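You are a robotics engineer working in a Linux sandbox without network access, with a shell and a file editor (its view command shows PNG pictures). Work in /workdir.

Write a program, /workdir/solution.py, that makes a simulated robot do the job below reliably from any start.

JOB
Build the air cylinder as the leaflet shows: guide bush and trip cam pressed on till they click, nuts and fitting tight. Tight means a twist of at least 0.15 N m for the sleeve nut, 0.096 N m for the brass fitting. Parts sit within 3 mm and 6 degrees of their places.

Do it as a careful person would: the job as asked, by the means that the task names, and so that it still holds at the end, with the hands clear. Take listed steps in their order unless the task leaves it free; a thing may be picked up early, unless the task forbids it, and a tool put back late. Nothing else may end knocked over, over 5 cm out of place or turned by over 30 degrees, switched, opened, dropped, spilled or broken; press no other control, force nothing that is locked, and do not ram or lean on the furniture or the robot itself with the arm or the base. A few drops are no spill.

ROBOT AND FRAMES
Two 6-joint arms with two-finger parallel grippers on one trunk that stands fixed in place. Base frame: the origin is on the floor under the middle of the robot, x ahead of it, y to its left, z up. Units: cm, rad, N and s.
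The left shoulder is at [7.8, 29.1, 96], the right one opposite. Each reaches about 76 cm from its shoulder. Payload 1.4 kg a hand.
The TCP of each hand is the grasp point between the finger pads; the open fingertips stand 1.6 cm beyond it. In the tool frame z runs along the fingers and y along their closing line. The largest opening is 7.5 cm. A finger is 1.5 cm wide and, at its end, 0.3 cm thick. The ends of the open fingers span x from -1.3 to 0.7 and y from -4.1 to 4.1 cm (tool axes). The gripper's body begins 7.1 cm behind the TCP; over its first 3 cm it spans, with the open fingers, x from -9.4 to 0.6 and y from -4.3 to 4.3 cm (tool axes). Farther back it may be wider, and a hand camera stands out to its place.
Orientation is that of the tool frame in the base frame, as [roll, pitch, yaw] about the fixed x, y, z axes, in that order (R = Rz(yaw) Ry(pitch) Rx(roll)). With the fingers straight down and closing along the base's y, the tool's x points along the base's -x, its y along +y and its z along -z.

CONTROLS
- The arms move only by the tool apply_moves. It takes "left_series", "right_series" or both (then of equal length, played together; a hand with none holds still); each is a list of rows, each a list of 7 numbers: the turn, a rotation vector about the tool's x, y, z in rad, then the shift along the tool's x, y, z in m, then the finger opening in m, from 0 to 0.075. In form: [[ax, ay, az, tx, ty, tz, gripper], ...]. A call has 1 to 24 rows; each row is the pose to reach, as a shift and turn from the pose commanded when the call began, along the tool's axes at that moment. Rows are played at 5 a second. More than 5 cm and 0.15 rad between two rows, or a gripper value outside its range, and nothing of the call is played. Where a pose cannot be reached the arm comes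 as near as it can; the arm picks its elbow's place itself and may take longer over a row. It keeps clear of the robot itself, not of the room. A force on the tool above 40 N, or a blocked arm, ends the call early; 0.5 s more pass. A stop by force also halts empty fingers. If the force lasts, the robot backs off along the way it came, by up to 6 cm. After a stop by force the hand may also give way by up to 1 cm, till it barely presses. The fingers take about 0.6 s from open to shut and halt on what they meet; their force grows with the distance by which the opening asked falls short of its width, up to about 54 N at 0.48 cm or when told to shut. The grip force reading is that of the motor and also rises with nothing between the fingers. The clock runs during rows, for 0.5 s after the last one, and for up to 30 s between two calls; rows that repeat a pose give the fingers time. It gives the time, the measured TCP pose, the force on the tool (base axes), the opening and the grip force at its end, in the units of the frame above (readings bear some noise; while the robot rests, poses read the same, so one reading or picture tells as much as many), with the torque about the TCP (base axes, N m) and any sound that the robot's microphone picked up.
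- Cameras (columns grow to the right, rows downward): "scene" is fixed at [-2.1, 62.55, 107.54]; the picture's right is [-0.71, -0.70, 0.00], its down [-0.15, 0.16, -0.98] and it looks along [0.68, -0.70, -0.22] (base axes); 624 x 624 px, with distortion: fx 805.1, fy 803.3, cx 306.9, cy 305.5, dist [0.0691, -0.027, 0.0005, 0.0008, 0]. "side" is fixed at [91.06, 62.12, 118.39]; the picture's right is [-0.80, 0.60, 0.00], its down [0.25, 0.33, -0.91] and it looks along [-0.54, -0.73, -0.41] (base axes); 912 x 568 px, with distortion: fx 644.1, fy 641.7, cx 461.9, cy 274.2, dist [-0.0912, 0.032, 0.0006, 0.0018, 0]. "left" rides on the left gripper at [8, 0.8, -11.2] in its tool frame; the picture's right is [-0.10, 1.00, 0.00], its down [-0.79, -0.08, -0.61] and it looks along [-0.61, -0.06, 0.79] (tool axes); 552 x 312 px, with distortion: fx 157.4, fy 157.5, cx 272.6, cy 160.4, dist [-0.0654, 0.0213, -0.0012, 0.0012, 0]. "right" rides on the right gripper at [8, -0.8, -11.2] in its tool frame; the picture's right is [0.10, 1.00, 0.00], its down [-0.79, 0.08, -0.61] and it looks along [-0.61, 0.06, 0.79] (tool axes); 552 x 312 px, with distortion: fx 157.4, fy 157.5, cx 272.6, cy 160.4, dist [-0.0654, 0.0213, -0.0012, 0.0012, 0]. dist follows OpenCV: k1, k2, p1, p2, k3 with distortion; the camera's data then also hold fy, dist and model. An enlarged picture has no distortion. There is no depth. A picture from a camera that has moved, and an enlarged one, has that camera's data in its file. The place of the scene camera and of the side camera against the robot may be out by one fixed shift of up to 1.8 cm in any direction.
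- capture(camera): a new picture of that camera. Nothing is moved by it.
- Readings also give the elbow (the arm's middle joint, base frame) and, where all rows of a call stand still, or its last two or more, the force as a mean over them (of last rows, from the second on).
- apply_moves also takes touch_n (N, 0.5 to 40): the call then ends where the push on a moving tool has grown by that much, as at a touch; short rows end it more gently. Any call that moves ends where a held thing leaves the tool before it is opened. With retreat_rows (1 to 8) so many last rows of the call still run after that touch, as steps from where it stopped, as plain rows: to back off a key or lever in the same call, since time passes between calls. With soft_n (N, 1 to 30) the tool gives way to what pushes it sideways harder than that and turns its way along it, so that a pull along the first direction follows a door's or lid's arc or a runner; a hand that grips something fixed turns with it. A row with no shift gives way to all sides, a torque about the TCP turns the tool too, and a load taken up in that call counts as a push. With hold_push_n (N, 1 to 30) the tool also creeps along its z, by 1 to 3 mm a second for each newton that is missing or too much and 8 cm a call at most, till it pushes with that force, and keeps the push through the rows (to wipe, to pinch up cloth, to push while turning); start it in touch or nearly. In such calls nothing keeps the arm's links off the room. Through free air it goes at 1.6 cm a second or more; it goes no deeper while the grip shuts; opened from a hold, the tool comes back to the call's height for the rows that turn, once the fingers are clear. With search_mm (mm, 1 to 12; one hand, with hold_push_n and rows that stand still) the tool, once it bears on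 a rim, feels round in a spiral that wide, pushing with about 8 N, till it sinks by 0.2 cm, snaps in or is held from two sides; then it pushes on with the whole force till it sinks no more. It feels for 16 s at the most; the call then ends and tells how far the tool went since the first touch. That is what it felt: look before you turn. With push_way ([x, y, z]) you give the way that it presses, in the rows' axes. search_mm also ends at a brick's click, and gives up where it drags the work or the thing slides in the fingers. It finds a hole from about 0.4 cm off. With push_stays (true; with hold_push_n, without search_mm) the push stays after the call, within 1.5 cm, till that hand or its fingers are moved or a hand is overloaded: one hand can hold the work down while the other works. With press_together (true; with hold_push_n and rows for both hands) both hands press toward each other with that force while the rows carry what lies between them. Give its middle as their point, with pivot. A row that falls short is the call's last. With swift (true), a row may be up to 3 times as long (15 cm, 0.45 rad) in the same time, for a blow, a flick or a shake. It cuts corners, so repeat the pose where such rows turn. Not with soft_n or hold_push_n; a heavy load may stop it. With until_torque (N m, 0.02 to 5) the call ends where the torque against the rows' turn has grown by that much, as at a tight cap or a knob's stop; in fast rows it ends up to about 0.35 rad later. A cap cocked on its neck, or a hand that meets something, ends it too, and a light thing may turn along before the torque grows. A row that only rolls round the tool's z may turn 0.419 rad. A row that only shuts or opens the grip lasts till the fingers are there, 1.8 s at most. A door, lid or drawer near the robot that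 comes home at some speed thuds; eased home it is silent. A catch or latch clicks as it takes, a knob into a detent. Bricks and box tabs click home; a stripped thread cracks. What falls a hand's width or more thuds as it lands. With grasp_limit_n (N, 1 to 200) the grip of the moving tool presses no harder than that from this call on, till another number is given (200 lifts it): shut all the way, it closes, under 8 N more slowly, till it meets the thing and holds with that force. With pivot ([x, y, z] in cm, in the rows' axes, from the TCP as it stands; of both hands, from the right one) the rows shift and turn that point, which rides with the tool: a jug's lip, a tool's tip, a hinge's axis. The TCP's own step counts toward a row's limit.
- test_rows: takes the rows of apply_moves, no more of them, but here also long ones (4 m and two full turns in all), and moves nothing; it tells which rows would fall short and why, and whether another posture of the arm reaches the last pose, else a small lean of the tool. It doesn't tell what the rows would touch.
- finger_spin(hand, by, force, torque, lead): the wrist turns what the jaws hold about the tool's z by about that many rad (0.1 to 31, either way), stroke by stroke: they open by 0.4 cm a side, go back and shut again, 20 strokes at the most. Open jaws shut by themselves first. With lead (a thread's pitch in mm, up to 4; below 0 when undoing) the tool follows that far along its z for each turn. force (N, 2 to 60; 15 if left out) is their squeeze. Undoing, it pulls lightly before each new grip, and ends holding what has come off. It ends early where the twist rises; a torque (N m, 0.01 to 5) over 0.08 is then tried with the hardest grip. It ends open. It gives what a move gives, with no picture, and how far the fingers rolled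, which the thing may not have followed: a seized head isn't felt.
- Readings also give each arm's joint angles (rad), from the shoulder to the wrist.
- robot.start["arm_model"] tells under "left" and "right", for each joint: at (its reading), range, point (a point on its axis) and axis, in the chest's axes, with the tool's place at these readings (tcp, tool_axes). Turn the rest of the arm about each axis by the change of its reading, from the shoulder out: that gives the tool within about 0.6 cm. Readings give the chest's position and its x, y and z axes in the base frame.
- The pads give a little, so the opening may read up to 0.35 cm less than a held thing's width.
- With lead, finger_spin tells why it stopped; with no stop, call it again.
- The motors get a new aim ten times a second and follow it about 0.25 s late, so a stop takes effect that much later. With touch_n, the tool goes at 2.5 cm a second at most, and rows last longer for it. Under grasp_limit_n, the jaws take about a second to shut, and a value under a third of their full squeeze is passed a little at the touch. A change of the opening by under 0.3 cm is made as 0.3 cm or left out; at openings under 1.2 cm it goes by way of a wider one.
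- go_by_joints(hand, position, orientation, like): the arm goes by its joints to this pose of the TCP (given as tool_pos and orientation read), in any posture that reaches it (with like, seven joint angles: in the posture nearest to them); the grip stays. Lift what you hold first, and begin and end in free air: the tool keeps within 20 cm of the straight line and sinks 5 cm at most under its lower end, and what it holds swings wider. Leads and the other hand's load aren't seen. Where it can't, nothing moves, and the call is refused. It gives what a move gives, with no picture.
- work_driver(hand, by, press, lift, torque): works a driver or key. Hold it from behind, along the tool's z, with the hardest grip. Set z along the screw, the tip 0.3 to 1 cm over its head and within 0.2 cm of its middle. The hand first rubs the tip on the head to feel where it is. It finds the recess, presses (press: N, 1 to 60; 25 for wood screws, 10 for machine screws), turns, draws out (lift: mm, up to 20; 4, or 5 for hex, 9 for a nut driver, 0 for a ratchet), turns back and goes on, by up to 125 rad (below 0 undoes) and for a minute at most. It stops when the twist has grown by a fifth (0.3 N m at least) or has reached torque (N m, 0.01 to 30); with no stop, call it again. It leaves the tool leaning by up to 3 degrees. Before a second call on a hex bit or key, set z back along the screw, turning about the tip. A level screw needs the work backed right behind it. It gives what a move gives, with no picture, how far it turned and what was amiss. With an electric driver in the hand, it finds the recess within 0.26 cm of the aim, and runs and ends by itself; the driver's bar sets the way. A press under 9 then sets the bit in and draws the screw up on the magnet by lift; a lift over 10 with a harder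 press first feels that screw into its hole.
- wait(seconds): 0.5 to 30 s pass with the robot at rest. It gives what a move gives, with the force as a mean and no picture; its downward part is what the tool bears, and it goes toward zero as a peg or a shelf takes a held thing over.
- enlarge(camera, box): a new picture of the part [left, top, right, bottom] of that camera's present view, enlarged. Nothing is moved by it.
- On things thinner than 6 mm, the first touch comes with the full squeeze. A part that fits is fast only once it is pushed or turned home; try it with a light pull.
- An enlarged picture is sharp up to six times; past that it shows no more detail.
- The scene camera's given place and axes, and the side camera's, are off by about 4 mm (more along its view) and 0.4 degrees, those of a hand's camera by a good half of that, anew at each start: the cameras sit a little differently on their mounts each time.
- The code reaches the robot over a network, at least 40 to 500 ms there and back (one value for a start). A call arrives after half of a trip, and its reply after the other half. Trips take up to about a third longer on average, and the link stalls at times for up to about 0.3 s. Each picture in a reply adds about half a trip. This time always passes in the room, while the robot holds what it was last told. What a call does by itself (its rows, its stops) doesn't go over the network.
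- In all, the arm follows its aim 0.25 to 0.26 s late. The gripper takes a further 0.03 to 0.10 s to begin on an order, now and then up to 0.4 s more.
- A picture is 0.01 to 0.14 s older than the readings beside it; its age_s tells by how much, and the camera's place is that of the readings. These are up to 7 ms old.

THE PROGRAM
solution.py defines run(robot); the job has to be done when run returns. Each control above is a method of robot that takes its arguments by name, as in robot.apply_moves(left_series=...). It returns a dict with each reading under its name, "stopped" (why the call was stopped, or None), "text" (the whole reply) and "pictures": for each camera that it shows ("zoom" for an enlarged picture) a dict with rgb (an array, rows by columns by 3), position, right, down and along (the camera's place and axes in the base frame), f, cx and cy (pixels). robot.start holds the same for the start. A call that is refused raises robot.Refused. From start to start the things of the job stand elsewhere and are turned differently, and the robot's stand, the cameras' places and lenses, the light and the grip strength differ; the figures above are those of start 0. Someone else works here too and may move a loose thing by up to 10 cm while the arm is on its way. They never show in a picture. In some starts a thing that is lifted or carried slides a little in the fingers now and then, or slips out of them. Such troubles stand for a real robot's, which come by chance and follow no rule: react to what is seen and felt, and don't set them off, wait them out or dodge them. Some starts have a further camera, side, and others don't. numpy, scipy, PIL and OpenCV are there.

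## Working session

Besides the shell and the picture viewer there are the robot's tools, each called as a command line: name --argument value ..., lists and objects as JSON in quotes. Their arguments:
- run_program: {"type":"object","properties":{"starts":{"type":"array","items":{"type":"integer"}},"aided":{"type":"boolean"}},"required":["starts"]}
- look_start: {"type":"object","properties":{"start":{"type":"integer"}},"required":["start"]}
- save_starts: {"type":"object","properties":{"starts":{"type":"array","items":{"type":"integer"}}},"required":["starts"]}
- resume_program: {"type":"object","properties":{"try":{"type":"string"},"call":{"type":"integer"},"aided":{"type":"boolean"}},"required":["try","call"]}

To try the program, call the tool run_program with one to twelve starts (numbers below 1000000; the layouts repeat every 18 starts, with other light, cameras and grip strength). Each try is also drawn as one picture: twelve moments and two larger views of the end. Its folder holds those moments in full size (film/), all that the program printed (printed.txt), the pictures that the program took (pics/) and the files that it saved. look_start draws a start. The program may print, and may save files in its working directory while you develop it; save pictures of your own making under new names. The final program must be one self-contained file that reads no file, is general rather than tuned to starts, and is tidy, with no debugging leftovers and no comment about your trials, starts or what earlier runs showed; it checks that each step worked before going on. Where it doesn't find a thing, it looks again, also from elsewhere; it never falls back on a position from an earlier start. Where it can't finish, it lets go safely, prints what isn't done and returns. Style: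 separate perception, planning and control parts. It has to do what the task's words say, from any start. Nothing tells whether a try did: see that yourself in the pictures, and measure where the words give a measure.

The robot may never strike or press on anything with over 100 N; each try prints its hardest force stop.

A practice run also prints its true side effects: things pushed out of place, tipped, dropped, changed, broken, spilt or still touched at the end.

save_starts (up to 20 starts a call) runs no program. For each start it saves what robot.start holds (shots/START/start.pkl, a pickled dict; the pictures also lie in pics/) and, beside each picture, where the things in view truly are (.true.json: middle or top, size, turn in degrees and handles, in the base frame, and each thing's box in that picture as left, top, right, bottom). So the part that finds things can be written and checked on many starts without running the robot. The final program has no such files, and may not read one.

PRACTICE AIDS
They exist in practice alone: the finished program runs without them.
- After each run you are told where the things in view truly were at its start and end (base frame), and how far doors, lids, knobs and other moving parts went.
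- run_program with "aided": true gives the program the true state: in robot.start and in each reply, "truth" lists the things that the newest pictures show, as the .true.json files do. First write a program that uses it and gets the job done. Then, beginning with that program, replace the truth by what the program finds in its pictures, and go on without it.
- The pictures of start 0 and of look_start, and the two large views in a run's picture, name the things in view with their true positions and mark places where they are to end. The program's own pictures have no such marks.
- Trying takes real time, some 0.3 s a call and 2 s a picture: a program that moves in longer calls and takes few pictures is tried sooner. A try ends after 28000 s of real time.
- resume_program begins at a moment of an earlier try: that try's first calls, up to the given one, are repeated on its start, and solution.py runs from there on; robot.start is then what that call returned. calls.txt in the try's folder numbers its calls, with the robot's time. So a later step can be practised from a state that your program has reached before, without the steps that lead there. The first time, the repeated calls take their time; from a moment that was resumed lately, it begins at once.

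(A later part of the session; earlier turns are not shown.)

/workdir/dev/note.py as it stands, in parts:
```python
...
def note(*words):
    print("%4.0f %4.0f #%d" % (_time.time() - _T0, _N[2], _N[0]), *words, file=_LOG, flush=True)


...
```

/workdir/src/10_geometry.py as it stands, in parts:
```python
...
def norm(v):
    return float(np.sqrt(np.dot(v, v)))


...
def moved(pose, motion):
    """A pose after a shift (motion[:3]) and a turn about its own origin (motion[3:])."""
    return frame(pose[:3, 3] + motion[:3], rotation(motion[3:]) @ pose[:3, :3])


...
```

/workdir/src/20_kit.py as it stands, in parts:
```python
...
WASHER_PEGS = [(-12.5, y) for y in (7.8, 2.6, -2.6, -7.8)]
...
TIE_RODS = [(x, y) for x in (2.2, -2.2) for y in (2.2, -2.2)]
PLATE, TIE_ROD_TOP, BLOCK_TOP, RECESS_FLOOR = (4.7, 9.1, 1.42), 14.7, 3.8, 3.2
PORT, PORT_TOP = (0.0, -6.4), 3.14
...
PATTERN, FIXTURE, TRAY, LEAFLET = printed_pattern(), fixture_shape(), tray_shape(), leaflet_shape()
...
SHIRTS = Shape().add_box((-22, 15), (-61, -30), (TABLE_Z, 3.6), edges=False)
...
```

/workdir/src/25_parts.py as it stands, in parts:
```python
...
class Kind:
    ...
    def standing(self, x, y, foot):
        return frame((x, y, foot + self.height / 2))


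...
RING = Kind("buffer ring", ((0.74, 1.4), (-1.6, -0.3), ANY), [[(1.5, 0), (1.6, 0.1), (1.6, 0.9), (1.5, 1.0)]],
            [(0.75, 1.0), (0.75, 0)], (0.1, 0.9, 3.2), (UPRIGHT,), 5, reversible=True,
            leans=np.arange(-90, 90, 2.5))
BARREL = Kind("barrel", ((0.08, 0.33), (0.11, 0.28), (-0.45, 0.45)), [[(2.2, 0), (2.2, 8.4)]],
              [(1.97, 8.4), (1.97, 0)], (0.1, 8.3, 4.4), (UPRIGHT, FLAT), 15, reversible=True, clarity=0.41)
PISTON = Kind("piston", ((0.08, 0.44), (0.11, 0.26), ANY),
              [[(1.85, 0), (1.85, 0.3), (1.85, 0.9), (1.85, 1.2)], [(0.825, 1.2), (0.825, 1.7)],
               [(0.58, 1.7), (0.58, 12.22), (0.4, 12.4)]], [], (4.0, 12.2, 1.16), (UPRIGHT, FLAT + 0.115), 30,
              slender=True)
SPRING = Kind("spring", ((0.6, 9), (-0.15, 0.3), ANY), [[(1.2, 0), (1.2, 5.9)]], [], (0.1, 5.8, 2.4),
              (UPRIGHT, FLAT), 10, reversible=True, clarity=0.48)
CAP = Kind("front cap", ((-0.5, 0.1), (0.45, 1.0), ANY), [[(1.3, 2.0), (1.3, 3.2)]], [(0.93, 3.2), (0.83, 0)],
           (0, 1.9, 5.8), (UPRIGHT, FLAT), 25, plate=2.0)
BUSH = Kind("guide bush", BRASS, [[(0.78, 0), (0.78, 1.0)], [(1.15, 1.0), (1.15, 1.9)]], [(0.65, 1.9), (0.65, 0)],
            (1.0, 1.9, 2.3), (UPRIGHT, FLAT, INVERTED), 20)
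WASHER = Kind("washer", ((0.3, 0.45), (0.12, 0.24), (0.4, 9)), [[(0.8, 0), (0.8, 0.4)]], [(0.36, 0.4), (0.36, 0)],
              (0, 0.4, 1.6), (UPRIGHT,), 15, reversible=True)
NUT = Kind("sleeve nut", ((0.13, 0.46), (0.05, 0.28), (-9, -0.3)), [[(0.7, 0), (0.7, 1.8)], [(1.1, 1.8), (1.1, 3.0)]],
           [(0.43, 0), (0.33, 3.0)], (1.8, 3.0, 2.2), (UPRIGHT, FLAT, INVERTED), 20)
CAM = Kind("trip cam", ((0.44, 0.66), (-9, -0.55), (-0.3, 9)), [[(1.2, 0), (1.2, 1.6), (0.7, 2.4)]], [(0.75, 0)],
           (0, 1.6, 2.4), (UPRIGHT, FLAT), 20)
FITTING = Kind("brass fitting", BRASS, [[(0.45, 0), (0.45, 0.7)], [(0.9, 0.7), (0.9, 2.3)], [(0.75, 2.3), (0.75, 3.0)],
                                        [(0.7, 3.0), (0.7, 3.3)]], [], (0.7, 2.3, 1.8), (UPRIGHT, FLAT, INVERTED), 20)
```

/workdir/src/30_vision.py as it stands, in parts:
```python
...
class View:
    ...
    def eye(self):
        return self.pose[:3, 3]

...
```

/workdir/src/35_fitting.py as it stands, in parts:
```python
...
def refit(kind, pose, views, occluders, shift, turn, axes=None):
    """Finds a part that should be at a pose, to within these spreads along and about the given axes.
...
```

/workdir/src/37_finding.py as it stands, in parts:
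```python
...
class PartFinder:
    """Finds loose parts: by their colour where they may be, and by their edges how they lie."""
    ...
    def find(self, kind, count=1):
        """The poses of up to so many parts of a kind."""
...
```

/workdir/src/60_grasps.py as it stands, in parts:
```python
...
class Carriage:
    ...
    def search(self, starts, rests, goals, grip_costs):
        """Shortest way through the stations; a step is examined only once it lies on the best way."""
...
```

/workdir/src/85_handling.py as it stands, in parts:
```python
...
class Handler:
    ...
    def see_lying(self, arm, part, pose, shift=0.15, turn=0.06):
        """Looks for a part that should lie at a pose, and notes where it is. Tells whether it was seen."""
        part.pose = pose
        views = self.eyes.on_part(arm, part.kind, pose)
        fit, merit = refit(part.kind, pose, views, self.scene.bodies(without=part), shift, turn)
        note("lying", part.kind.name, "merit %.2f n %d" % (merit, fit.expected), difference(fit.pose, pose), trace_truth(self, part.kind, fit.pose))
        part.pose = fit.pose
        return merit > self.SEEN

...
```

```bash
cd /workdir && grep -h "reply:" runs/01[2-8]*/log.txt | sed 's/  */ /g' | sed 's/^ *[0-9]* [0-9]* #[0-9]* //' | sed 's/[0-9.]\+/N/g' | cut -c1-250 | sort | uniq -c | sort -rn | head -20; grep -h "STATE" runs/017_start53/log.txt; grep -h " lying " runs/01[2-8]*/log.txt | sed 's/  */ /g' | awk '{for(i=1;i<=NF;i++) if($i=="merit" && $(i+1)<0.7) print}' | cut -c1-200
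```

```text
    291 reply: None {"left joints allow a turn about the tool's z of": [N, -N]}
    206 reply: None {"right joints allow a turn about the tool's z of": [N, -N]}
      6 reply: stopped in row N (right hand): the torque grew by the amount asked; the commanded pose is now the measured one {}
      3 reply: stopped in row N (left hand): the torque grew by the amount asked; the commanded pose is now the measured one {}
      3 reply: None {'left hand out of reach, approached as far as the arm can': "row N (row N: the arm can't take that pose from this posture; short by N cm and N rad)"}
      3 reply: None {'heard': 'snap'}
      3 reply: None {"right joints allow a turn about the tool's z of": [N, N]}
      2 reply: stopped in row N (left hand): the held thing left the tool; the commanded pose is now the measured one {}
      2 reply: None {"left joints allow a turn about the tool's z of": [N, N]}
      1 reply: stopped in row N (right hand): the force on the tool changed by as much as was asked; the commanded pose now lies on the row's line, as far along as the tool got {}
      1 reply: stopped in row N (left hand): the force on the tool changed by as much as was asked; the commanded pose now lies on the row's line, as far along as the tool got {"left joints allow a turn about the tool's z of": [N, -N]}
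      1 reply: None {'heard': 'thud'}
 205   59 #55 STATE 0
 398  180 #102 STATE 1
 458  222 #129 STATE 2
 521  263 #157 STATE 3
 583  309 #182 STATE 4
 634  348 #207 STATE 5
 682  379 #227 STATE 6
 765  419 #256 STATE cam
 708 410 #323 lying spring merit 0.56 n 893 [ 0.004 0.117 -0.103 0.055 0.019 0. ] | at [-19.1 21.62 2.84] tilt 3.6 | true [-19.1 21.5 3. ] tilt 0
 918 621 #437 lying front cap merit 0.28 n 1306 [-0.178 -0.21 0.154 0.243 -0.174 0.327] | at [-0.18 -0.21 12.95] tilt 17.1 | true [ 0.9 -0.8 15.7] tilt 7
 343 476 #373 lying front cap merit 0.67 n 2500 [-0.034 -0.031 0.096 -0.002 -0. -0.005] | at [-0.03 -0.03 12.8 ] tilt 0.1 | true [ 0. 0. 12.8] tilt 0
 325 705 #551 lying sleeve nut merit 0.24 n 683 [ 0.24 0.131 -0.092 0.354 -0.108 -0.002] | at [-1.69 2.3 16.57] tilt 20.2 | true [-7.8 13. 1. ] tilt 77
 334 715 #557 lying sleeve nut merit 0.24 n 895 [ 0.028 0.248 0.017 0.088 -0.071 -0.016] | at [-1.66 2.55 16.58] tilt 26.2 | true [-7.8 13. 1. ] tilt 77
 520 1016 #626 lying sleeve nut merit 0.52 n 641 [ 0.131 -0.007 0.109 0.001 -0.443 0. ] | at [-2.07 2.19 15.32] tilt 25.4 | true [-7.8 13. 1. ] tilt 77
 710 389 #235 lying front cap merit 0.68 n 2483 [-0.025 0.034 -0.003 -0.001 0.001 0.004] | at [-0.03 0.03 12.8 ] tilt 0.1 | true [ 0. 0. 12.8] tilt 0
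```

```bash
cd /workdir && for f in runs/01[2-8]*/log.txt; do grep -H " lying \| held " $f; done | sed 's/  */ /g' | python3 -c "
import sys,re,collections
D=collections.defaultdict(list)
for l in sys.stdin:
    m=re.search(r'runs/(\d+)_.* (lying|held) (.*?) merit ([\d.]+) n (\d+)',l)
    if m: D[(m[3],m[2])].append('%s:%s/%s'%(m[1][1:],m[4],m[5]))
for k in sorted(D): print(k,' '.join(D[k]))
"; grep -n "stopped in row" runs/01[2-8]*/log.txt | cut -c1-150; cat runs/017_start53/printed.txt | head; ls runs/017_start53
```

```text
('barrel', 'held') 12:1.10/1311 12:0.99/1147 12:1.17/973 12:1.26/843 17:1.06/1314 17:1.04/1184 17:0.92/1224 17:1.00/1049
('barrel', 'lying') 12:1.04/1312 12:1.05/1193 12:0.82/1375 12:1.19/934 17:1.02/1312 17:1.01/1189 17:1.01/1110 17:0.93/1057
('brass fitting', 'held') 17:0.90/420 17:0.85/411
('brass fitting', 'lying') 17:0.77/780 17:1.02/712 17:0.91/730 17:0.75/742
('buffer ring', 'held') 12:0.82/770 12:0.83/743 12:0.94/695 12:0.83/680 12:1.11/632 12:1.14/649 12:0.74/396 12:0.93/280 17:0.93/783 17:0.89/744 17:1.00/710 17:1.02/698 17:0.76/492 17:0.88/622 17:0.95/583
('buffer ring', 'lying') 12:0.77/966 12:1.07/1250 12:1.10/1247 12:1.04/1134 12:1.03/918 12:1.09/648 12:1.18/1061 12:1.27/984 12:1.18/1061 12:1.20/848 12:1.12/751 12:1.19/553 17:0.95/922 17:1.11/1220 17:1.11/1248 17:0.97/1125 17:1.02/1024 17:1.07/645 17:0.74/1070 17:1.01/642 17:1.07/690 17:1.09/571
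('front cap', 'held') 12:0.75/1819 12:0.88/1083 14:0.63/2614 17:0.81/2725 17:0.74/2260
('front cap', 'lying') 12:0.96/1994 12:0.28/1306 14:0.70/2750 14:0.67/2500 17:0.76/2754 17:0.68/2483 17:0.79/2231 17:0.74/2214
('guide bush', 'held') 14:0.94/605 14:0.92/37
('guide bush', 'lying') 14:0.82/776 14:1.05/383
('piston', 'held') 12:0.81/1567 12:0.77/1413 12:0.90/1324 12:0.91/1233 17:0.81/1564 17:0.81/1432 17:0.68/1558 17:0.77/1421
('piston', 'lying') 12:0.76/1821 12:0.93/405 12:0.82/1424 12:0.98/345 17:0.75/1812 17:0.89/405 17:0.82/1177 17:0.86/396
('sleeve nut', 'held') 16:0.75/522 16:0.66/513 17:0.83/515 17:0.74/566 17:0.72/472 17:0.71/384
('sleeve nut', 'lying') 16:0.80/714 16:0.24/683 16:0.24/895 16:0.52/641 17:0.81/585 17:0.84/657 17:0.84/855 17:0.83/749 17:0.72/497 17:0.76/753 17:0.75/739 17:0.70/663
('spring', 'held') 12:0.63/574 12:0.75/315 14:0.70/674 17:0.70/671 17:0.71/552
('spring', 'lying') 12:0.56/893 12:0.76/745 12:1.30/83 14:0.75/894 14:1.41/109 17:0.79/892 17:1.20/186 17:0.84/697 17:0.76/51
('trip cam', 'held') 17:1.06/541 17:1.18/449
('trip cam', 'lying') 17:1.06/697 17:0.79/796 17:1.28/574 17:1.19/607
('washer', 'held') 14:0.76/226 14:0.82/264 14:0.94/248 14:0.86/247 17:0.98/144 17:0.94/245
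('washer', 'lying') 14:1.05/374 14:0.89/225 14:1.03/383 14:0.93/232 14:0.98/391 14:0.91/280 14:1.02/394 14:1.12/92 17:0.94/393 17:1.04/273 17:1.04/338 17:1.06/239
runs/012_start52/log.txt:448: 896  605 #430    reply: stopped in row 22 (left hand): the force on the tool changed by as much as was asked; the comman
runs/014_start46/log.txt:26: 335  473 #368    reply: stopped in row 12 (right hand): the force on the tool changed by as much as was asked; the comman
runs/017_start44/log.txt:75: 607  262 #168    reply: stopped in row 3 (right hand): the torque grew by the amount asked; the commanded pose is now the
runs/017_start44/log.txt:85: 732  327 #204    reply: stopped in row 5 (right hand): the torque grew by the amount asked; the commanded pose is now the
runs/017_start46/log.txt:203: 997  557 #341    reply: stopped in row 15 (left hand): the held thing left the tool; the commanded pose is now the measu
runs/017_start46/log.txt:223:1313  710 #413    reply: stopped in row 4 (left hand): the torque grew by the amount asked; the commanded pose is now the
runs/017_start46/log.txt:234:1563  811 #453    reply: stopped in row 4 (left hand): the torque grew by the amount asked; the commanded pose is now the
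runs/017_start53/log.txt:188: 976  526 #314    reply: stopped in row 10 (left hand): the held thing left the tool; the commanded pose is now the measu
runs/017_start53/log.txt:220:1712  834 #438    reply: stopped in row 10 (left hand): the torque grew by the amount asked; the commanded pose is now th
runs/018_start44/log.txt:11: 374  280 #71    reply: stopped in row 2 (right hand): the torque grew by the amount asked; the commanded pose is now the 
runs/018_start44/log.txt:14: 378  283 #75    reply: stopped in row 3 (right hand): the torque grew by the amount asked; the commanded pose is now the 
runs/018_start44/log.txt:17: 383  288 #79    reply: stopped in row 3 (right hand): the torque grew by the amount asked; the commanded pose is now the 
runs/018_start44/log.txt:20: 389  291 #83    reply: stopped in row 3 (right hand): the torque grew by the amount asked; the commanded pose is now the 
calls.txt
film
film.png
fits
log.txt
pics
printed.txt
solution.py
state_0_55.pkl
state_1_102.pkl
state_2_129.pkl
state_3_157.pkl
state_4_182.pkl
state_5_207.pkl
state_6_227.pkl
state_cam_256.pkl
trace.txt
```

```bash
cd /workdir && sed -n '1,200p' runs/017_start53/trace.txt | sed 's/  */ /g' | sed -n '92,135p' | cut -c1-230
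```

```text
223 379.3 apply_moves right 6 [-0.001 0.001 0.002 0.153 -0.086 -2.695 3. ] {} pos [41.96, -10.85, 93.35] F [0.9, -0.2, -1.1] T [0.01, 0.0, -0.03] w 3.0 0.1 None {}
228 382.4 apply_moves right 1 [0. 0. 0. 0. 0. 0. 3.8] {} pos [41.98, -10.85, 93.39] F [-0.6, 0.7, -0.6] T [0.03, 0.0, 0.02] w 3.81 0.2 None {}
229 387.8 apply_moves right 22 [-0.06 0.106 1.431 12.958 16.996 11.488 3.8 ] {} pos [34.84, -30.88, 81.72] F [0.0, 0.5, 1.0] T [-0.03, -0.01, -0.01] w 3.81 0.1 None {}
230 388.8 apply_moves right 2 [-0.011 0.115 0.031 3.18 -0.17 2.793 3.8 ] {} pos [32.3, -33.35, 79.22] F [0.2, 0.8, 0.1] T [0.01, 0.01, -0.03] w 3.81 0.1 None {}
235 392.0 apply_moves right 6 [-0.002 0. 0.001 -0.336 0.208 2.503 3.8 ] {} pos [32.35, -33.28, 76.77] F [-0.4, -0.7, 0.3] T [0.06, 0.01, -0.01] w 3.81 0.0 None {}
236 393.5 apply_moves right 4 [ 0. 0. 0. 0.029 -0.118 -0.037 3.8 ] {} pos [32.42, -33.33, 76.74] F [1.0, 0.5, 0.2] T [-0.01, 0.06, -0.01] w 3.81 0.1 None {}
237 396.2 apply_moves right 5 [ 0. -0. 0. 0.43 -0.234 -2.467 0. ] {'grasp_limit_n': 20} pos [32.41, -33.46, 79.27] F [0.2, 0.4, -0.7] T [0.01, 0.03, -0.01] w 2.37 16.9 None {}
238 400.6 apply_moves right 18 [ 0.333 -0.052 -1.699 -18.313 7.899 -20.659 0. ] {} pos [44.3, -13.26, 95.77] F [-2.2, -0.9, -0.7] T [0.0, -0.04, 0.01] w 2.37 16.0 None {}
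243 403.2 apply_moves right 2 [ 0. 0.002 -0.002 -0.335 0.011 1.222 0. ] {} pos [44.22, -13.25, 94.53] F [1.1, 0.8, 0.8] T [-0.02, 0.0, -0.04] w 2.37 16.2 None {}
244 404.7 apply_moves right 4 [-0. 0. 0. 0.038 -0.109 0.067 0. ] {} pos [44.44, -13.07, 94.5] F [0.3, 0.7, 0.3] T [0.03, 0.02, -0.01] w 2.37 16.6 None {}
245 406.2 apply_moves right 4 [-0. 0. -0. 0.016 0.089 0.019 0. ] {} pos [44.31, -13.24, 94.39] F [0.9, 1.2, 0.5] T [0.02, 0.03, -0.02] w 2.37 16.0 None {}
246 407.6 apply_moves right 4 [ 0. 0. -0. 0.015 -0.046 -0.04 0. ] {} pos [44.37, -13.17, 94.53] F [-0.6, 0.0, 1.1] T [-0.02, 0.0, 0.0] w 2.37 16.0 None {}
247 408.9 apply_moves right 3 [ 0. -0. 0. -0.155 0.018 0.579 0. ] {} pos [44.41, -13.17, 94.03] F [0.2, -0.2, 1.5] T [0.0, 0.0, 0.0] w 2.37 16.1 None {}
248 411.0 apply_moves right 7 [0. 0. 0. 0. 0. 0. 0.] {'hold_push_n': 3, 'push_way': [-0.1722537574957521, -0.004973997377677578, 0.9850400511546127], 'grasp_limit_n': 45} pos [44.51, -13.27, 93.28] F [-2.6, -1.8, 1.8] T [0.03, -0.
249 413.1 apply_moves right 7 [0. 0. 0. 0. 0. 0. 0.] {'hold_push_n': 6, 'push_way': [-0.1819615471225735, 8.378440233422692e-05, 0.9833056434033792], 'grasp_limit_n': 45} pos [44.66, -13.36, 93.22] F [-1.3, 0.8, 7.5] T [0.07, 0.16
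250 415.1 apply_moves right 7 [0. 0. 0. 0. 0. 0. 0.] {'hold_push_n': 10, 'push_way': [-0.19174110554029158, 0.0019025884850364422, 0.9814436960943015], 'grasp_limit_n': 45} pos [44.68, -13.42, 93.15] F [-1.3, 0.5, 10.5] T [0.06, 0
251 417.2 apply_moves right 7 [0. 0. 0. 0. 0. 0. 0.] {'hold_push_n': 14, 'push_way': [-0.19768699379605228, -0.00031852044780711526, 0.9802651432284041], 'grasp_limit_n': 45} pos [44.67, -13.47, 93.0] F [-3.1, 1.4, 12.8] T [0.04, 
252 419.1 apply_moves right 5 [-0. 0. -0. 0.746 -0.081 -2.489 3.8 ] {} pos [44.66, -13.29, 94.53] F [-0.5, 0.1, 0.2] T [0.01, -0.02, 0.03] w 3.81 0.1 None {}
257 422.1 apply_moves right 1 [0. 0. 0. 0. 0. 0. 3.6] {} pos [44.68, -13.33, 94.45] F [-0.9, -0.7, -0.3] T [-0.01, -0.04, -0.02] w 3.51 0.3 None {}
258 427.5 apply_moves right 22 [-0.343 -0.258 2.303 6.898 4.677 11.651 3.6 ] {} pos [48.49, -23.04, 84.98] F [-1.2, -0.7, 0.2] T [-0.03, 0.02, 0.02] w 3.51 0.1 None {}
259 431.0 apply_moves right 14 [-0.256 0.246 1.655 -6.451 -7.524 7.252 3.6 ] {} pos [55.6, -28.91, 76.81] F [-3.9, 1.5, 0.5] T [-0.01, -0.03, 0.0] w 3.51 0.0 None {}
263 434.2 apply_moves right 4 [-0.038 0.002 0.028 -1.289 0.638 0.642 3.6 ] {} pos [56.09, -29.78, 75.75] F [0.5, -0.4, 0.6] T [-0.01, 0.03, -0.01] w 3.51 0.5 None {}
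264 436.9 apply_moves right 5 [-0. -0. -0. 1.141 0.088 -2.305 0. ] {'grasp_limit_n': 20} pos [56.16, -29.84, 78.08] F [1.8, -0.4, -1.5] T [0.03, -0.04, -0.01] w 2.11 16.8 None {}
265 442.3 apply_moves right 22 [ -0.404 -1.359 -1.152 24.633 -16.244 -8.841 0. ] {} pos [40.92, -10.51, 96.43] F [-0.8, -1.6, -1.5] T [-0.01, 0.03, 0.0] w 2.11 16.5 None {}
270 446.5 apply_moves right 4 [ 0.002 0.02 -0.003 2.489 -0.078 1.146 0. ] {} pos [40.86, -10.48, 93.84] F [1.0, 1.2, 0.1] T [-0.03, 0.02, 0.05] w 2.11 16.8 None {}
271 447.9 apply_moves right 4 [-0. 0. 0. -0.082 0.067 -0.047 0. ] {} pos [40.85, -10.37, 93.98] F [-0.1, 0.0, 0.6] T [0.02, 0.02, 0.02] w 2.11 16.1 None {}
272 449.4 apply_moves right 4 [ 0. -0. -0. -0.008 -0.013 0.035 0. ] {} pos [40.92, -10.43, 94.03] F [-0.8, 1.2, 0.0] T [-0.01, -0.02, 0.01] w 2.11 16.6 None {}
273 450.7 apply_moves right 3 [-0. -0. -0. 0.54 -0.015 0.265 0. ] {} pos [40.94, -10.42, 93.47] F [0.0, 0.0, 2.3] T [-0.03, 0.03, -0.02] w 2.11 16.3 None {}
274 453.0 apply_moves right 8 [0. 0. 0. 0. 0. 0. 0.] {'hold_push_n': 3, 'push_way': [0.85645154084541, 0.008950670874374286, 0.5161498267697292]} pos [40.97, -10.55, 93.09] F [-3.2, -0.6, 3.5] T [0.08, -0.03, 0.01] w 2.11 16.8 Non
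275 455.3 apply_moves right 8 [0. 0. 0. 0. 0. 0. 0.] {'hold_push_n': 6, 'push_way': [0.8603085174970452, 0.014550494583745058, 0.5095660289201045]} pos [40.98, -10.58, 93.05] F [-4.2, -0.2, 6.2] T [0.02, 0.04, 0.0] w 2.11 16.6 Non
280 459.5 apply_moves right 4 [0.299 0.002 0.171 0.251 0.857 0.172 0. ] {'hold_push_n': 4, 'push_way': [0.8637929473654237, 0.01721611105191623, 0.5035527277276955]} pos [41.39, -9.9, 92.77] F [-0.5, -2.9, -0.7] T [-0.04, -0.09, 0
281 460.3 apply_moves right 1 [ 0. -0. 0. -0.315 0.011 -0.154 0. ] {} pos [41.37, -9.85, 92.81] F [-1.6, -2.1, -1.2] T [0.02, -0.11, 0.03] w 2.11 16.9 None {}
282 462.6 apply_moves right 8 [0. 0. 0. 0. 0. 0. 0.] {'hold_push_n': 3, 'push_way': [0.8573182371894665, 0.023907413792383047, 0.5142313445795633]} pos [41.41, -9.86, 92.74] F [-1.1, 0.9, 4.3] T [0.1, -0.03, -0.02] w 2.11 16.9 Non
283 464.7 apply_moves right 7 [ 0. -0. 0. -3.681 0.128 -1.82 3.6 ] {} pos [41.65, -9.72, 96.45] F [0.8, -0.2, -0.4] T [-0.01, -0.03, 0.06] w 3.63 0.1 None {}
288 469.4 apply_moves left 1 [0. 0. 0. 0. 0. 0. 3.6] {} pos [29.63, 34.9, 130.94] F [0.3, 0.1, 1.2] T [-0.01, 0.04, -0.01] w 3.55 0.1 None {}
289 473.8 apply_moves right 17 [ -0.611 -0.134 -0.302 -36.489 -23.536 -5.881 3.6 ] {} pos [29.74, -35.23, 130.2] F [0.0, -0.5, 1.7] T [0.0, 0.03, 0.02] w 3.63 0.0 None {}
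290 478.8 apply_moves left 21 [ 0.684 0.046 0.309 32.922 -47.048 14.372 3.6 ] {} pos [41.94, -10.71, 95.48] F [0.1, 0.8, 0.1] T [0.03, 0.02, 0.0] w 3.55 0.0 None {}
295 483.3 apply_moves left 8 [-0.005 -0.002 -0.005 4.057 -0.222 1.876 3.6 ] {} pos [42.1, -10.78, 90.72] F [-1.1, 1.3, 0.3] T [0.05, 0.01, -0.02] w 3.55 0.0 None {}
296 485.3 apply_moves left 6 [-0.741 0.028 -0.262 -0.608 -0.566 -0.194 3.1 ] {} pos [41.88, -11.36, 91.36] F [-0.7, 5.3, 0.1] T [0.01, -0.01, 0.0] w 3.07 0.1 None {}
297 486.8 apply_moves left 1 [0. 0. 0. 0. 0. 0. 0.] {'grasp_limit_n': 15} pos [41.84, -11.33, 91.33] F [-0.4, -0.6, 1.2] T [0.01, 0.05, -0.06] w 2.15 15.0 None {}
298 490.5 apply_moves left 15 [ 1.98 -0.083 0.686 -0.387 0.409 1.336 0. ] {'until_torque': 0.08, 'hold_push_n': 3, 'push_way': [0.9386419333855676, -0.001084177867143581, 0.34489149808099967]} pos [42.97, -10.82, 90.94] F [-2.7, 1
299 491.5 apply_moves left 1 [0. 0. 0. 0. 0. 0. 3.1] {} pos [43.11, -10.66, 90.46] F [0.2, 0.5, 0.4] T [-0.03, 0.0, -0.01] w 3.11 0.1 None {}
300 494.0 apply_moves left 9 [-2.002 0.114 -0.67 -0.592 -0.906 0.656 3.1 ] {'swift': True} pos [41.92, -11.1, 90.4] F [0.1, 3.5, -0.1] T [0.0, 0.04, -0.02] w 3.11 0.0 None {}
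301 495.5 apply_moves left 1 [0. 0. 0. 0. 0. 0. 0.] {'grasp_limit_n': 15} pos [42.04, -11.24, 90.39] F [0.3, -2.7, 1.1] T [-0.06, 0.02, -0.06] w 2.15 11.6 None {}
```

```bash
cd /workdir && grep -v "find \|joints allow" runs/012_start52/log.txt | sed 's/  */ /g' | cut -c1-230 | tail -32; ls runs/012_start52/fits | tail -5
```

```text
 698 451 #332 grip spring width 2.33 of 2.40 force 11.1
 705 458 #334 travel left 3 q [-0.493 0.742 0.862 0.888 0.193 0.246] miss [ 0.001 -0.004 0.007 -0.001 -0.004 -0.004] trim [ 0.242 2.773 -3.855 0.185 3.559 3.211]
 707 458 #336 hand left doubt 0.20 share 0.65 found 216 [-0.059 -0.101 0.007 -0. -0.001 0.001]
 711 458 #338 held spring merit 0.63 n 574 [-0.092 -0.049 0.168 0.032 -0.151 -0.02 ] spread 0.016 | at [-0.03 -0.08 21.08] tilt 8.7 | true [-0.1 0.1 21.2] tilt 2
 727 476 #347 settle left [5.1, 427.4, 431.8, 434.8, 432.9, 431.7, 431.7, 432.9] left [ -1.359 1295.701 -2663.684 1367.807 -2.898 0.939] trim [ -2.46 -2.315 3.495 -11.974 -6.233 -0.463]
 734 486 #356 settle left [427.8, 425.8, 426.6, 426.7, 426.7, 426.6, 426.1, 425.6] left [ 6.12 1258.054 -2581.557 1324.64 8.875 -2.998] trim [ 0.004 -3.085 3.707 -7.259 1.171 -0.313]
 735 486 #358 hand left doubt 0.49 share 0.00 found 0 [0. 0. 0. 0. 0. 0.]
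 737 486 #359 held spring merit 0.75 n 315 [ 0.049 0.055 -0.011 -0.028 0.055 0.02 ] spread 0.007 | at [-8.59 4.49 60.07] tilt 71.8 | true [-8.7 4.8 60.2] tilt 69
 752 503 #368 settle left [427.6, 4.2, 3.5, 1.4, 2.0, 2.0, 0.5, 1.7] left [-0.307 -5.219 11.626 -7.271 2.976 1.934] trim [ 0.604 -7.359 15.006 -11.089 -1.526 -7.064]
 771 510 #370 lowered True miss [ 0.049 0.034 0.165 -0.004 -0.004 0.005] force [0.3, -0.7, 0.0]
 779 515 #374 hand left doubt 0.22 share 0.46 found 404 [ 0.209 -0.008 -0.017 0.001 0. -0.001]
 781 515 #376 lying spring merit 1.30 n 83 [ 0.012 -0.08 -0.074 0.052 -0.08 0.001] | at [ 0.01 -0.08 8.38] tilt 5.5 | true [-0.1 -0.1 8.6] tilt 0
 782 515 #376 STATE 4
 782 515 #376 PLAN front cap 0.7 [l t39 l40 r2 c0.1 at [-2.9 14.8 1.6]] [l t40 l40 r7 c0.6 at [ 0. 0. 12.8]]
 786 522 #378 travel left 3 q [-0.168 0.702 1.737 0.264 0.543 0.811] miss [-0. -0.004 0.005 -0.001 -0.005 -0.007] trim [ 0.735 -3.158 10.112 -10.074 3.625 0.135]
 788 522 #380 hand left doubt 0.19 share 0.69 found 236 [-0.061 -0.085 0.035 0.001 -0.001 -0. ]
 790 522 #382 lying front cap merit 0.96 n 1994 [ 0.011 -0.022 0.004 -0.002 -0.001 -0.001] | at [-2.89 14.78 1.59] tilt 0.1 | true [-2.9 14.8 1.6] tilt 0
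 793 528 #386 settle left [1.7, 1.3, 1.1, 1.1, 0.1] left [ 0.831 0.556 -0.102 -0.846 1.306 -3.957] trim [ 0.412 -3.423 5.361 -5.41 2.543 -2.739]
 795 531 #388 settle left [2.9, 0.4] left [ -0.554 4.433 -10.693 15.535 0.663 5.36 ] trim [ 2.043 -1.492 9.632 -13.494 3.962 -6.063]
 800 534 #390 grip front cap width 5.78 of 5.80 force 25.0
 806 540 #392 travel left 3 q [-0.611 0.794 0.94 0.841 -0.36 -0.473] miss [ 0.003 -0.002 0.014 -0.004 0.009 -0.002] trim [-1.171 0.937 -3.946 -9.598 -5.045 -4.197]
 808 540 #394 hand left doubt 0.18 share 0.60 found 202 [ 0.013 -0.007 0.024 -0.001 -0. 0. ]
 812 540 #396 held front cap merit 0.75 n 1819 [-0.004 0.005 -0.022 -0.009 0.002 -0.006] spread 0.003 | at [-0.1 0.12 19.58] tilt 0.8 | true [-0.1 0.1 19.6] tilt 1
 830 560 #405 settle left [2.8, 395.6, 399.5, 402.9, 401.9, 400.2, 399.7, 402.6] left [ 0.508 1349.083 -2772.607 1420.907 3.186 -0.238] trim [ 3.316 -1.774 -0.361 -28.28 6.054 8.493]
 840 569 #414 settle left [397.7, 397.9, 400.0, 399.2, 398.3, 399.8, 399.1, 399.4] left [ -1.196 1311.769 -2698.475 1387.975 -0.962 1.731] trim [ -1.837 -4.765 2.562 -31.251 -6.207 4.244]
 841 569 #416 hand left doubt 0.48 share 0.00 found 0 [0. 0. 0. 0. 0. 0.]
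 843 569 #417 held front cap merit 0.88 n 1083 [-0.073 -0.01 0.095 0.01 -0. 0.007] spread 0.005 | at [-10.07 3.93 56.26] tilt 77.0 | true [-10. 4.1 56.3] tilt 77
 852 579 #425 settle left [398.3, 396.9, 395.0, 395.5, 396.5, 397.9, 396.4, 395.0] left [ -0.321 1296.42 -2668.346 1374.211 -0.181 5.123] trim [ -1.145 -6.38 0.765 -25.762 -6.965 9.287]
 896 605 #430 lowered False miss [ 0.876 -1.527 3.349 -0.1 -0.095 -0.036] force [0.0, 0.9, 3.0]
 914 621 #435 hand left doubt 0.51 share 0.00 found 0 [0. 0. 0. 0. 0. 0.]
 918 621 #437 lying front cap merit 0.28 n 1306 [-0.178 -0.21 0.154 0.243 -0.174 0.327] | at [-0.18 -0.21 12.95] tilt 17.1 | true [ 0.9 -0.8 15.7] tilt 7
 918 621 #437 STATE 5
0376.jpg
0382.jpg
0396.jpg
0417.jpg
0437.jpg
```

```bash
cd /workdir && grep -v "find \|joints allow" runs/014_start46/log.txt | sed 's/  */ /g' | cut -c1-230 | sed -n 14,48p
```

```text
 298 438 #344 lying spring merit 1.41 n 109 [ 0.126 0.262 -0.068 0.053 -0.12 0.001] | at [0.13 0.26 8.38] tilt 7.5 | true [-0.1 0.1 8.6] tilt 0
 298 438 #344 STATE 4
 299 438 #344 PLAN front cap 0.6 [r t39 l40 r10 c0.1 at [10.2 4. 1.6]] [r t40 l40 r7 c0.5 at [ 0. 0. 12.7]]
 302 445 #346 travel right 3 q [ 0.447 1.027 0.791 0.913 -0.612 -1.11 ] lag [ 0.198 -0.061 -0.037 -0.004 -0.001 -0.013]
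 304 445 #348 hand right doubt 0.22 share 0.50 found 257 [-0.188 -0.063 -0.179 -0.002 0.003 0.002]
 308 445 #350 lying front cap merit 0.70 n 2750 [ 0.001 0.017 0.006 0.001 -0.003 0.001] | at [10.19 4.02 1.6 ] tilt 0.1 | true [10.2 4. 1.6] tilt 0
 315 456 #358 settle right [[-2.3, 0.4, 0.1], [-1.3, 0.2, 0.9], [0.0, 0.2, 1.8], [1.5, 0.6, 1.7], [0.9, 0.5, 0.3], [-0.7, -0.1, -2.3]]
 319 461 #359 grip front cap width 5.80 of 5.80 force 20.8
 322 464 #360 travel right 3 q [ 0.466 0.447 1.468 0.784 -0.584 -1.042] lag [ 0.152 -0.348 -0.455 -0.014 0.007 -0.02 ]
 323 464 #362 hand right doubt 0.20 share 0.42 found 191 [-0.123 0.019 -0.008 0.002 -0.007 -0.006]
 328 464 #364 held front cap merit 0.63 n 2614 [ 0.036 -0.172 0.004 0.008 0.003 0.007] spread 0.004 | at [ 0.33 -0.39 19.08] tilt 1.0 | true [ 0.3 -0.4 19.1] tilt 1
 332 470 #367 settle right [[-0.3, -0.6, -0.6], [0.8, -1.1, 0.2], [0.3, -0.3, -0.1]]
 335 473 #368 reply: stopped in row 12 (right hand): the force on the tool changed by as much as was asked; the commanded pose now lies on the row's line, as far along as the tool got {}
 335 473 #368 lowered False miss [-0.104 0.077 1.412 0.004 0.008 -0.001] force [-0.8, -1.0, -1.9]
 338 476 #371 hand right doubt 0.21 share 0.60 found 438 [-0.048 -0.047 0.027 0.004 -0.01 -0.008]
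 343 476 #373 lying front cap merit 0.67 n 2500 [-0.034 -0.031 0.096 -0.002 -0. -0.005] | at [-0.03 -0.03 12.8 ] tilt 0.1 | true [ 0. 0. 12.8] tilt 0
 343 476 #373 STATE 5
 343 476 #373 PLAN guide bush 2.0 [r t20 l-20 r2 c0.0 at [-17.5 3. 0.9]] [r t19 l-20 r5 c1.4 at [ 0. 0. 14.2]]
 349 489 #376 travel right 3 q [ 0.727 0.446 2.137 0.401 -0.337 1.697] lag [ 0.173 0.122 0.292 0.013 -0.018 0.009]
 350 489 #378 hand right doubt 0.19 share 0.67 found 163 [-0.046 0.01 -0.077 -0.001 0.002 0.001]
 353 489 #380 lying guide bush merit 0.82 n 776 [-0.002 -0.02 -0. -0.015 -0.002 -0. ] | at [-17.5 2.98 0.93] tilt 1.0 | true [-17.5 3. 0.9] tilt 0
 356 496 #385 settle right [[0.3, -0.9, 1.3], [0.9, 0.1, 1.7], [-0.1, -0.7, 0.7], [-1.1, -0.3, -0.5], [-0.4, -0.4, -0.0]]
 359 498 #386 grip guide bush width 2.24 of 2.30 force 16.0
 363 503 #387 travel right 4 q [ 0.413 0.62 1.192 1.208 -0.332 1.657] lag [ 0.141 0.079 -0.231 -0.005 0.005 -0.001]
 364 503 #389 hand right doubt 0.19 share 0.55 found 305 [-0.05 -0.031 0.083 -0.002 -0.003 -0.002]
 368 503 #391 held guide bush merit 0.94 n 605 [ 0.051 0.038 0.015 -0.018 0.022 -0.006] spread 0.003 | at [ 0.15 0.04 18.92] tilt 1.3 | true [ 0.2 0. 18.9] tilt 1
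 373 511 #398 settle right [[-0.9, -0.5, 2.0], [-1.0, -0.0, 1.6], [-0.5, -0.3, 1.6], [1.0, 0.1, -0.8], [0.8, 0.2, -0.1], [-0.5, -0.4, -0.2]]
 376 513 #399 lowered True miss [ 0.042 -0.003 0.247 0.001 0.005 0.001] force [1.5, 0.1, 2.5]
 386 517 #401 reply: None {'heard': 'snap'}
 392 520 #404 hand right doubt 0.16 share 0.15 found 93 [ 0.005 -0.141 -0.054 0. -0.002 0. ]
 396 520 #406 held guide bush merit 0.92 n 37 [-0.561 0.01 0.786 0.003 -0.105 0.002] spread 0.128 | at [-0.39 0.09 12.28] tilt 1.0 | true [ 0. 0.1 14.4] tilt 0
 403 524 #409 hand right doubt 0.17 share 0.50 found 361 [ 0.056 -0.154 -0.039 0.003 0. -0.002]
 405 524 #411 lying guide bush merit 1.05 n 383 [-0.048 -0.045 0.116 -0.017 0.017 -0. ] | at [-0.05 -0.05 14.37] tilt 1.4 | true [ 0. 0.1 14.4] tilt 0
 405 524 #411 STATE 6
 407 524 #411 PLAN washer 2.8 [l t29 l-30 r4 c1.1 at [-12.5 7.8 1.1]] [l t29 l-30 r4 c1.6 at [ 2.2 2.2 13.9]]
```

```bash
cd /workdir && cp -r src src_v1 && cat > src/28_job.py <<'EOF'


class Place:
    """Where a part belongs in the cylinder.

    foot is the height of its lower end there. On its way down that end first meets something at the
    height mouth (a part of the kind guide, or the fixture), and below caught it can no longer miss.
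    Let go from up to drop higher, it comes to rest travel above its place; from there it is screwed
    to a twist (N m) or else pressed till it clicks. slack is how far off it may be seen: sideways,
    in height and in tilt.
    """

    def __init__(self, kind, at, foot, mouth, guide=None, caught=None, drop=0.0, travel=0.0, twist=None,
                 slack=(0.25, 0.2, 0.1)):
        self.kind, self.guide, self.drop, self.travel, self.twist = kind, guide, drop, travel, twist
        self.pose, self.rest = kind.standing(*at, foot), kind.standing(*at, foot + travel)
        self.depth = mouth - foot - travel
        self.caught = self.depth - (min(0.35, self.depth / 2) if caught is None else mouth - caught)
        self.slack = np.array(slack)

    def misfit(self, pose):
        """How far a pose is from those in which the part rests or sits here, in units of the slack."""
        shift = pose[:3, 3] - self.pose[:3, 3]
        tilt = np.arccos(np.clip(abs(pose[2, 2]) if self.kind.reversible else pose[2, 2], -1, 1))
        return max(np.array([norm(shift[:2]), max(shift[2] - self.travel, -shift[2]), tilt]) / self.slack)


AXIS, CAP_TOP, PISTON_TOP, PITCH = (0.0, 0.0), 13.2, 16.6, 0.1
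PLACES = [Place(RING, AXIS, RECESS_FLOOR, BLOCK_TOP, drop=3.6),
          Place(BARREL, AXIS, RECESS_FLOOR, BLOCK_TOP, drop=2.9, slack=(0.3, 0.25, 0.06)),
          Place(PISTON, AXIS, 4.2, 11.6, guide=BARREL, slack=(0.45, 0.3, 0.07)),
          Place(SPRING, AXIS, 5.6, PISTON_TOP, guide=PISTON, drop=3.6, slack=(0.9, 0.8, 0.4)),
          Place(CAP, AXIS, 11.2, PISTON_TOP, caught=TIE_ROD_TOP - 0.4, drop=0.3, slack=(0.25, 0.25, 0.06)),
          Place(BUSH, AXIS, 13.42, PISTON_TOP, guide=PISTON, travel=0.1, slack=(0.25, 0.3, 0.12)),
          *[Place(WASHER, at, CAP_TOP, TIE_ROD_TOP, drop=0.6, slack=(0.25, 0.25, 0.2)) for at in TIE_RODS],
          *[Place(NUT, at, 13.57, TIE_ROD_TOP, travel=0.63, twist=0.15, slack=(0.3, 0.22, 0.14)) for at in TIE_RODS],
          Place(CAM, AXIS, 15.6, PISTON_TOP, guide=BUSH, travel=0.1, slack=(0.3, 0.3, 0.12)),
          Place(FITTING, PORT, 2.5, PORT_TOP, travel=0.3, twist=0.096, slack=(0.3, 0.22, 0.14))]
EOF
cat > src/39_scene.py <<'EOF'


# =============================================================================================
# Perception: what is known of the scene
# =============================================================================================

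class Part:
    """One part of the kit. Its pose is None while it is held or lost, its place None while it is loose."""

    def __init__(self, kind, pose=None):
        self.kind, self.pose, self.place = kind, pose, None
        self.losses = self.vain_searches = self.insertions = 0


class Scene:
    """The things round the robot."""

    SEARCH_ORDER = (RING, SPRING, CAP, CAM, FITTING, BUSH, NUT, BARREL, PISTON, WASHER)

    def __init__(self):
        self.room = [(FIXTURE, np.eye(4)), (SHIRTS, np.eye(4))]
        pegs = iter(WASHER_PEGS)
        self.parts = [Part(place.kind, WASHER.standing(*next(pegs), PEG_TOP) if place.kind is WASHER else None)
                      for place in PLACES]

    def loose(self):
        return [part for part in self.parts if part.place is None]

    def part_in(self, place):
        return next((part for part in self.parts if part.place is place), None)

    def bodies(self, *without):
        return self.room + [(part.kind.shape, part.pose) for part in self.parts
                            if part.pose is not None and part not in without]

    def landmarks_and_occluders(self):
        landmarks = [(part.kind.shape, part.pose) for part in self.parts if part.place and part.kind in (CAP, BARREL)]
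        known = [FIXTURE, *(shape for shape, _ in landmarks)]
        return dict(landmarks=landmarks, occluders=[body for body in self.bodies() if body[0] not in known])

    def guide_offset(self, place):
        """How far the top of the part that guides another one to a place is off the cylinder's axis."""
        for part in self.parts:
            if part.kind is place.guide:
                top = part.pose[:3, 3] + part.pose[:3, 2] * np.copysign(part.kind.height / 2, part.pose[2, 2])
                return np.clip(top, -0.3, 0.3) * [1, 1, 0]
        return np.zeros(3)

    def update(self, views):
        """Checks the loose parts against views of the whole table, and finds those that are lost or have moved."""
        def in_doubt(part):
            if part.pose is None:
                return True
            fit, merit = refit(part.kind, part.pose, views, self.bodies(part), 0.2, 0.08)
            note("check", part.kind.name, "merit %.2f n %d" % (merit, fit.expected), fit.pose[:3, 3])
            return merit < 0.5 and fit.expected > 40

        doubted = list(filter(in_doubt, self.loose()))
        finder = PartFinder(views, self.bodies(*doubted))
        for kind in self.SEARCH_ORDER:
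            parts = [part for part in doubted if part.kind is kind]
            poses = finder.find(kind, len(parts))
            if any(part.insertions + part.losses for part in parts):
                poses += finder.find(kind, len(parts) - len(poses), perched=True)
            poses += [part.pose for part in parts if part.pose is not None
                      and all(norm(part.pose[:3, 3] - pose[:3, 3]) > 1.5 for pose in poses)]
            for part, pose in zip(parts, itertools.chain(poses, itertools.repeat(None))):
                part.pose, part.vain_searches = pose, part.vain_searches + 1 if pose is None else 0
EOF
cat dev/ed.py; cat dev/findtest.py; grep -n "0.9" src/20_kit.py
```

```text
def sub(p,a,b,n=1):
    p='/workdir/'+p; s=open(p).read(); assert a in s,(p,a); open(p,'w').write(s.replace(a,b) if n==0 else s.replace(a,b,n))
def between(p,a,b,new):
    p='/workdir/'+p; s=open(p).read(); i=s.index(a); j=s.index(b,i+1) if b else len(s); open(p,'w').write(s[:i]+new+s[j:])
exec(open('dev/lib.py').read())
R=pickle.load(open('dev/truthfit.pkl','rb'))
def job(s):
    d,V=survey(s); st,tr,o=shot(s%18); T0=time.time(); out=[]
    if len(sys.argv)>1 and sys.argv[1]=='noside': V=[v for v in V if v.camera!='side']
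    room=[(FIXTURE,np.eye(4)),(SHIRTS,np.eye(4)),*zip((TRUNK,TRAY,LEAFLET),pickle.load(open('dev/rooms.pkl','rb'))[s])]
    F=PartFinder(V,(-25.5,-33,-0.55),(32,38,13),room)
    for at in WASHER_PEGS: F.take(WASHER,WASHER.standing(*at,.9))
    for k,n in ((RING,1),(SPRING,1),(CAP,1),(CAM,1),(FITTING,1),(BUSH,1),(NUT,4),(BARREL,1),(PISTON,1)):
        t0=time.time(); P=F.find(k,n); ms=sorted([m[0] for m in F.log])[::-1]
        ok=[1 for p in P for r in R[s] if KINDS[r[0]] is k and norm(p[:3,3]-r[1][:3,3])<(0.2 if k is not SPRING else .35) and (abs if k.reversible else float)(p[:3,2]@r[1][:3,2])>np.cos(.1)]
        out.append(f'{k.name.split()[-1][:4]} '+'/'.join('%d'%(100*m) for m in ms[n-1:n+1])+('' if len(ok)==n else f' XXX{sorted(F.log)[::-1][:n+1]} TRUE {[(r[1][:3,3].round(1).tolist(),r[1][:3,2].round(1).tolist()) for r in R[s] if KINDS[r[0]] is k]}')+(f' ({time.time()-t0:.1f})' if s==18 else ''))
    print(s,'%.0fs'%(time.time()-T0),' '.join(out),flush=True)
import multiprocessing as mp
with mp.Pool(2) as p: p.map(job,[int(a) for a in sys.argv[2:]] or range(18,36))
38:        shape.add_round([(0.56, 0), (0.56, 0.9)], at, sides=10)
39:        shape.add_round([(0.29, 0.9), (0.29, 1.55)], at, edges=False, sides=6)
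```

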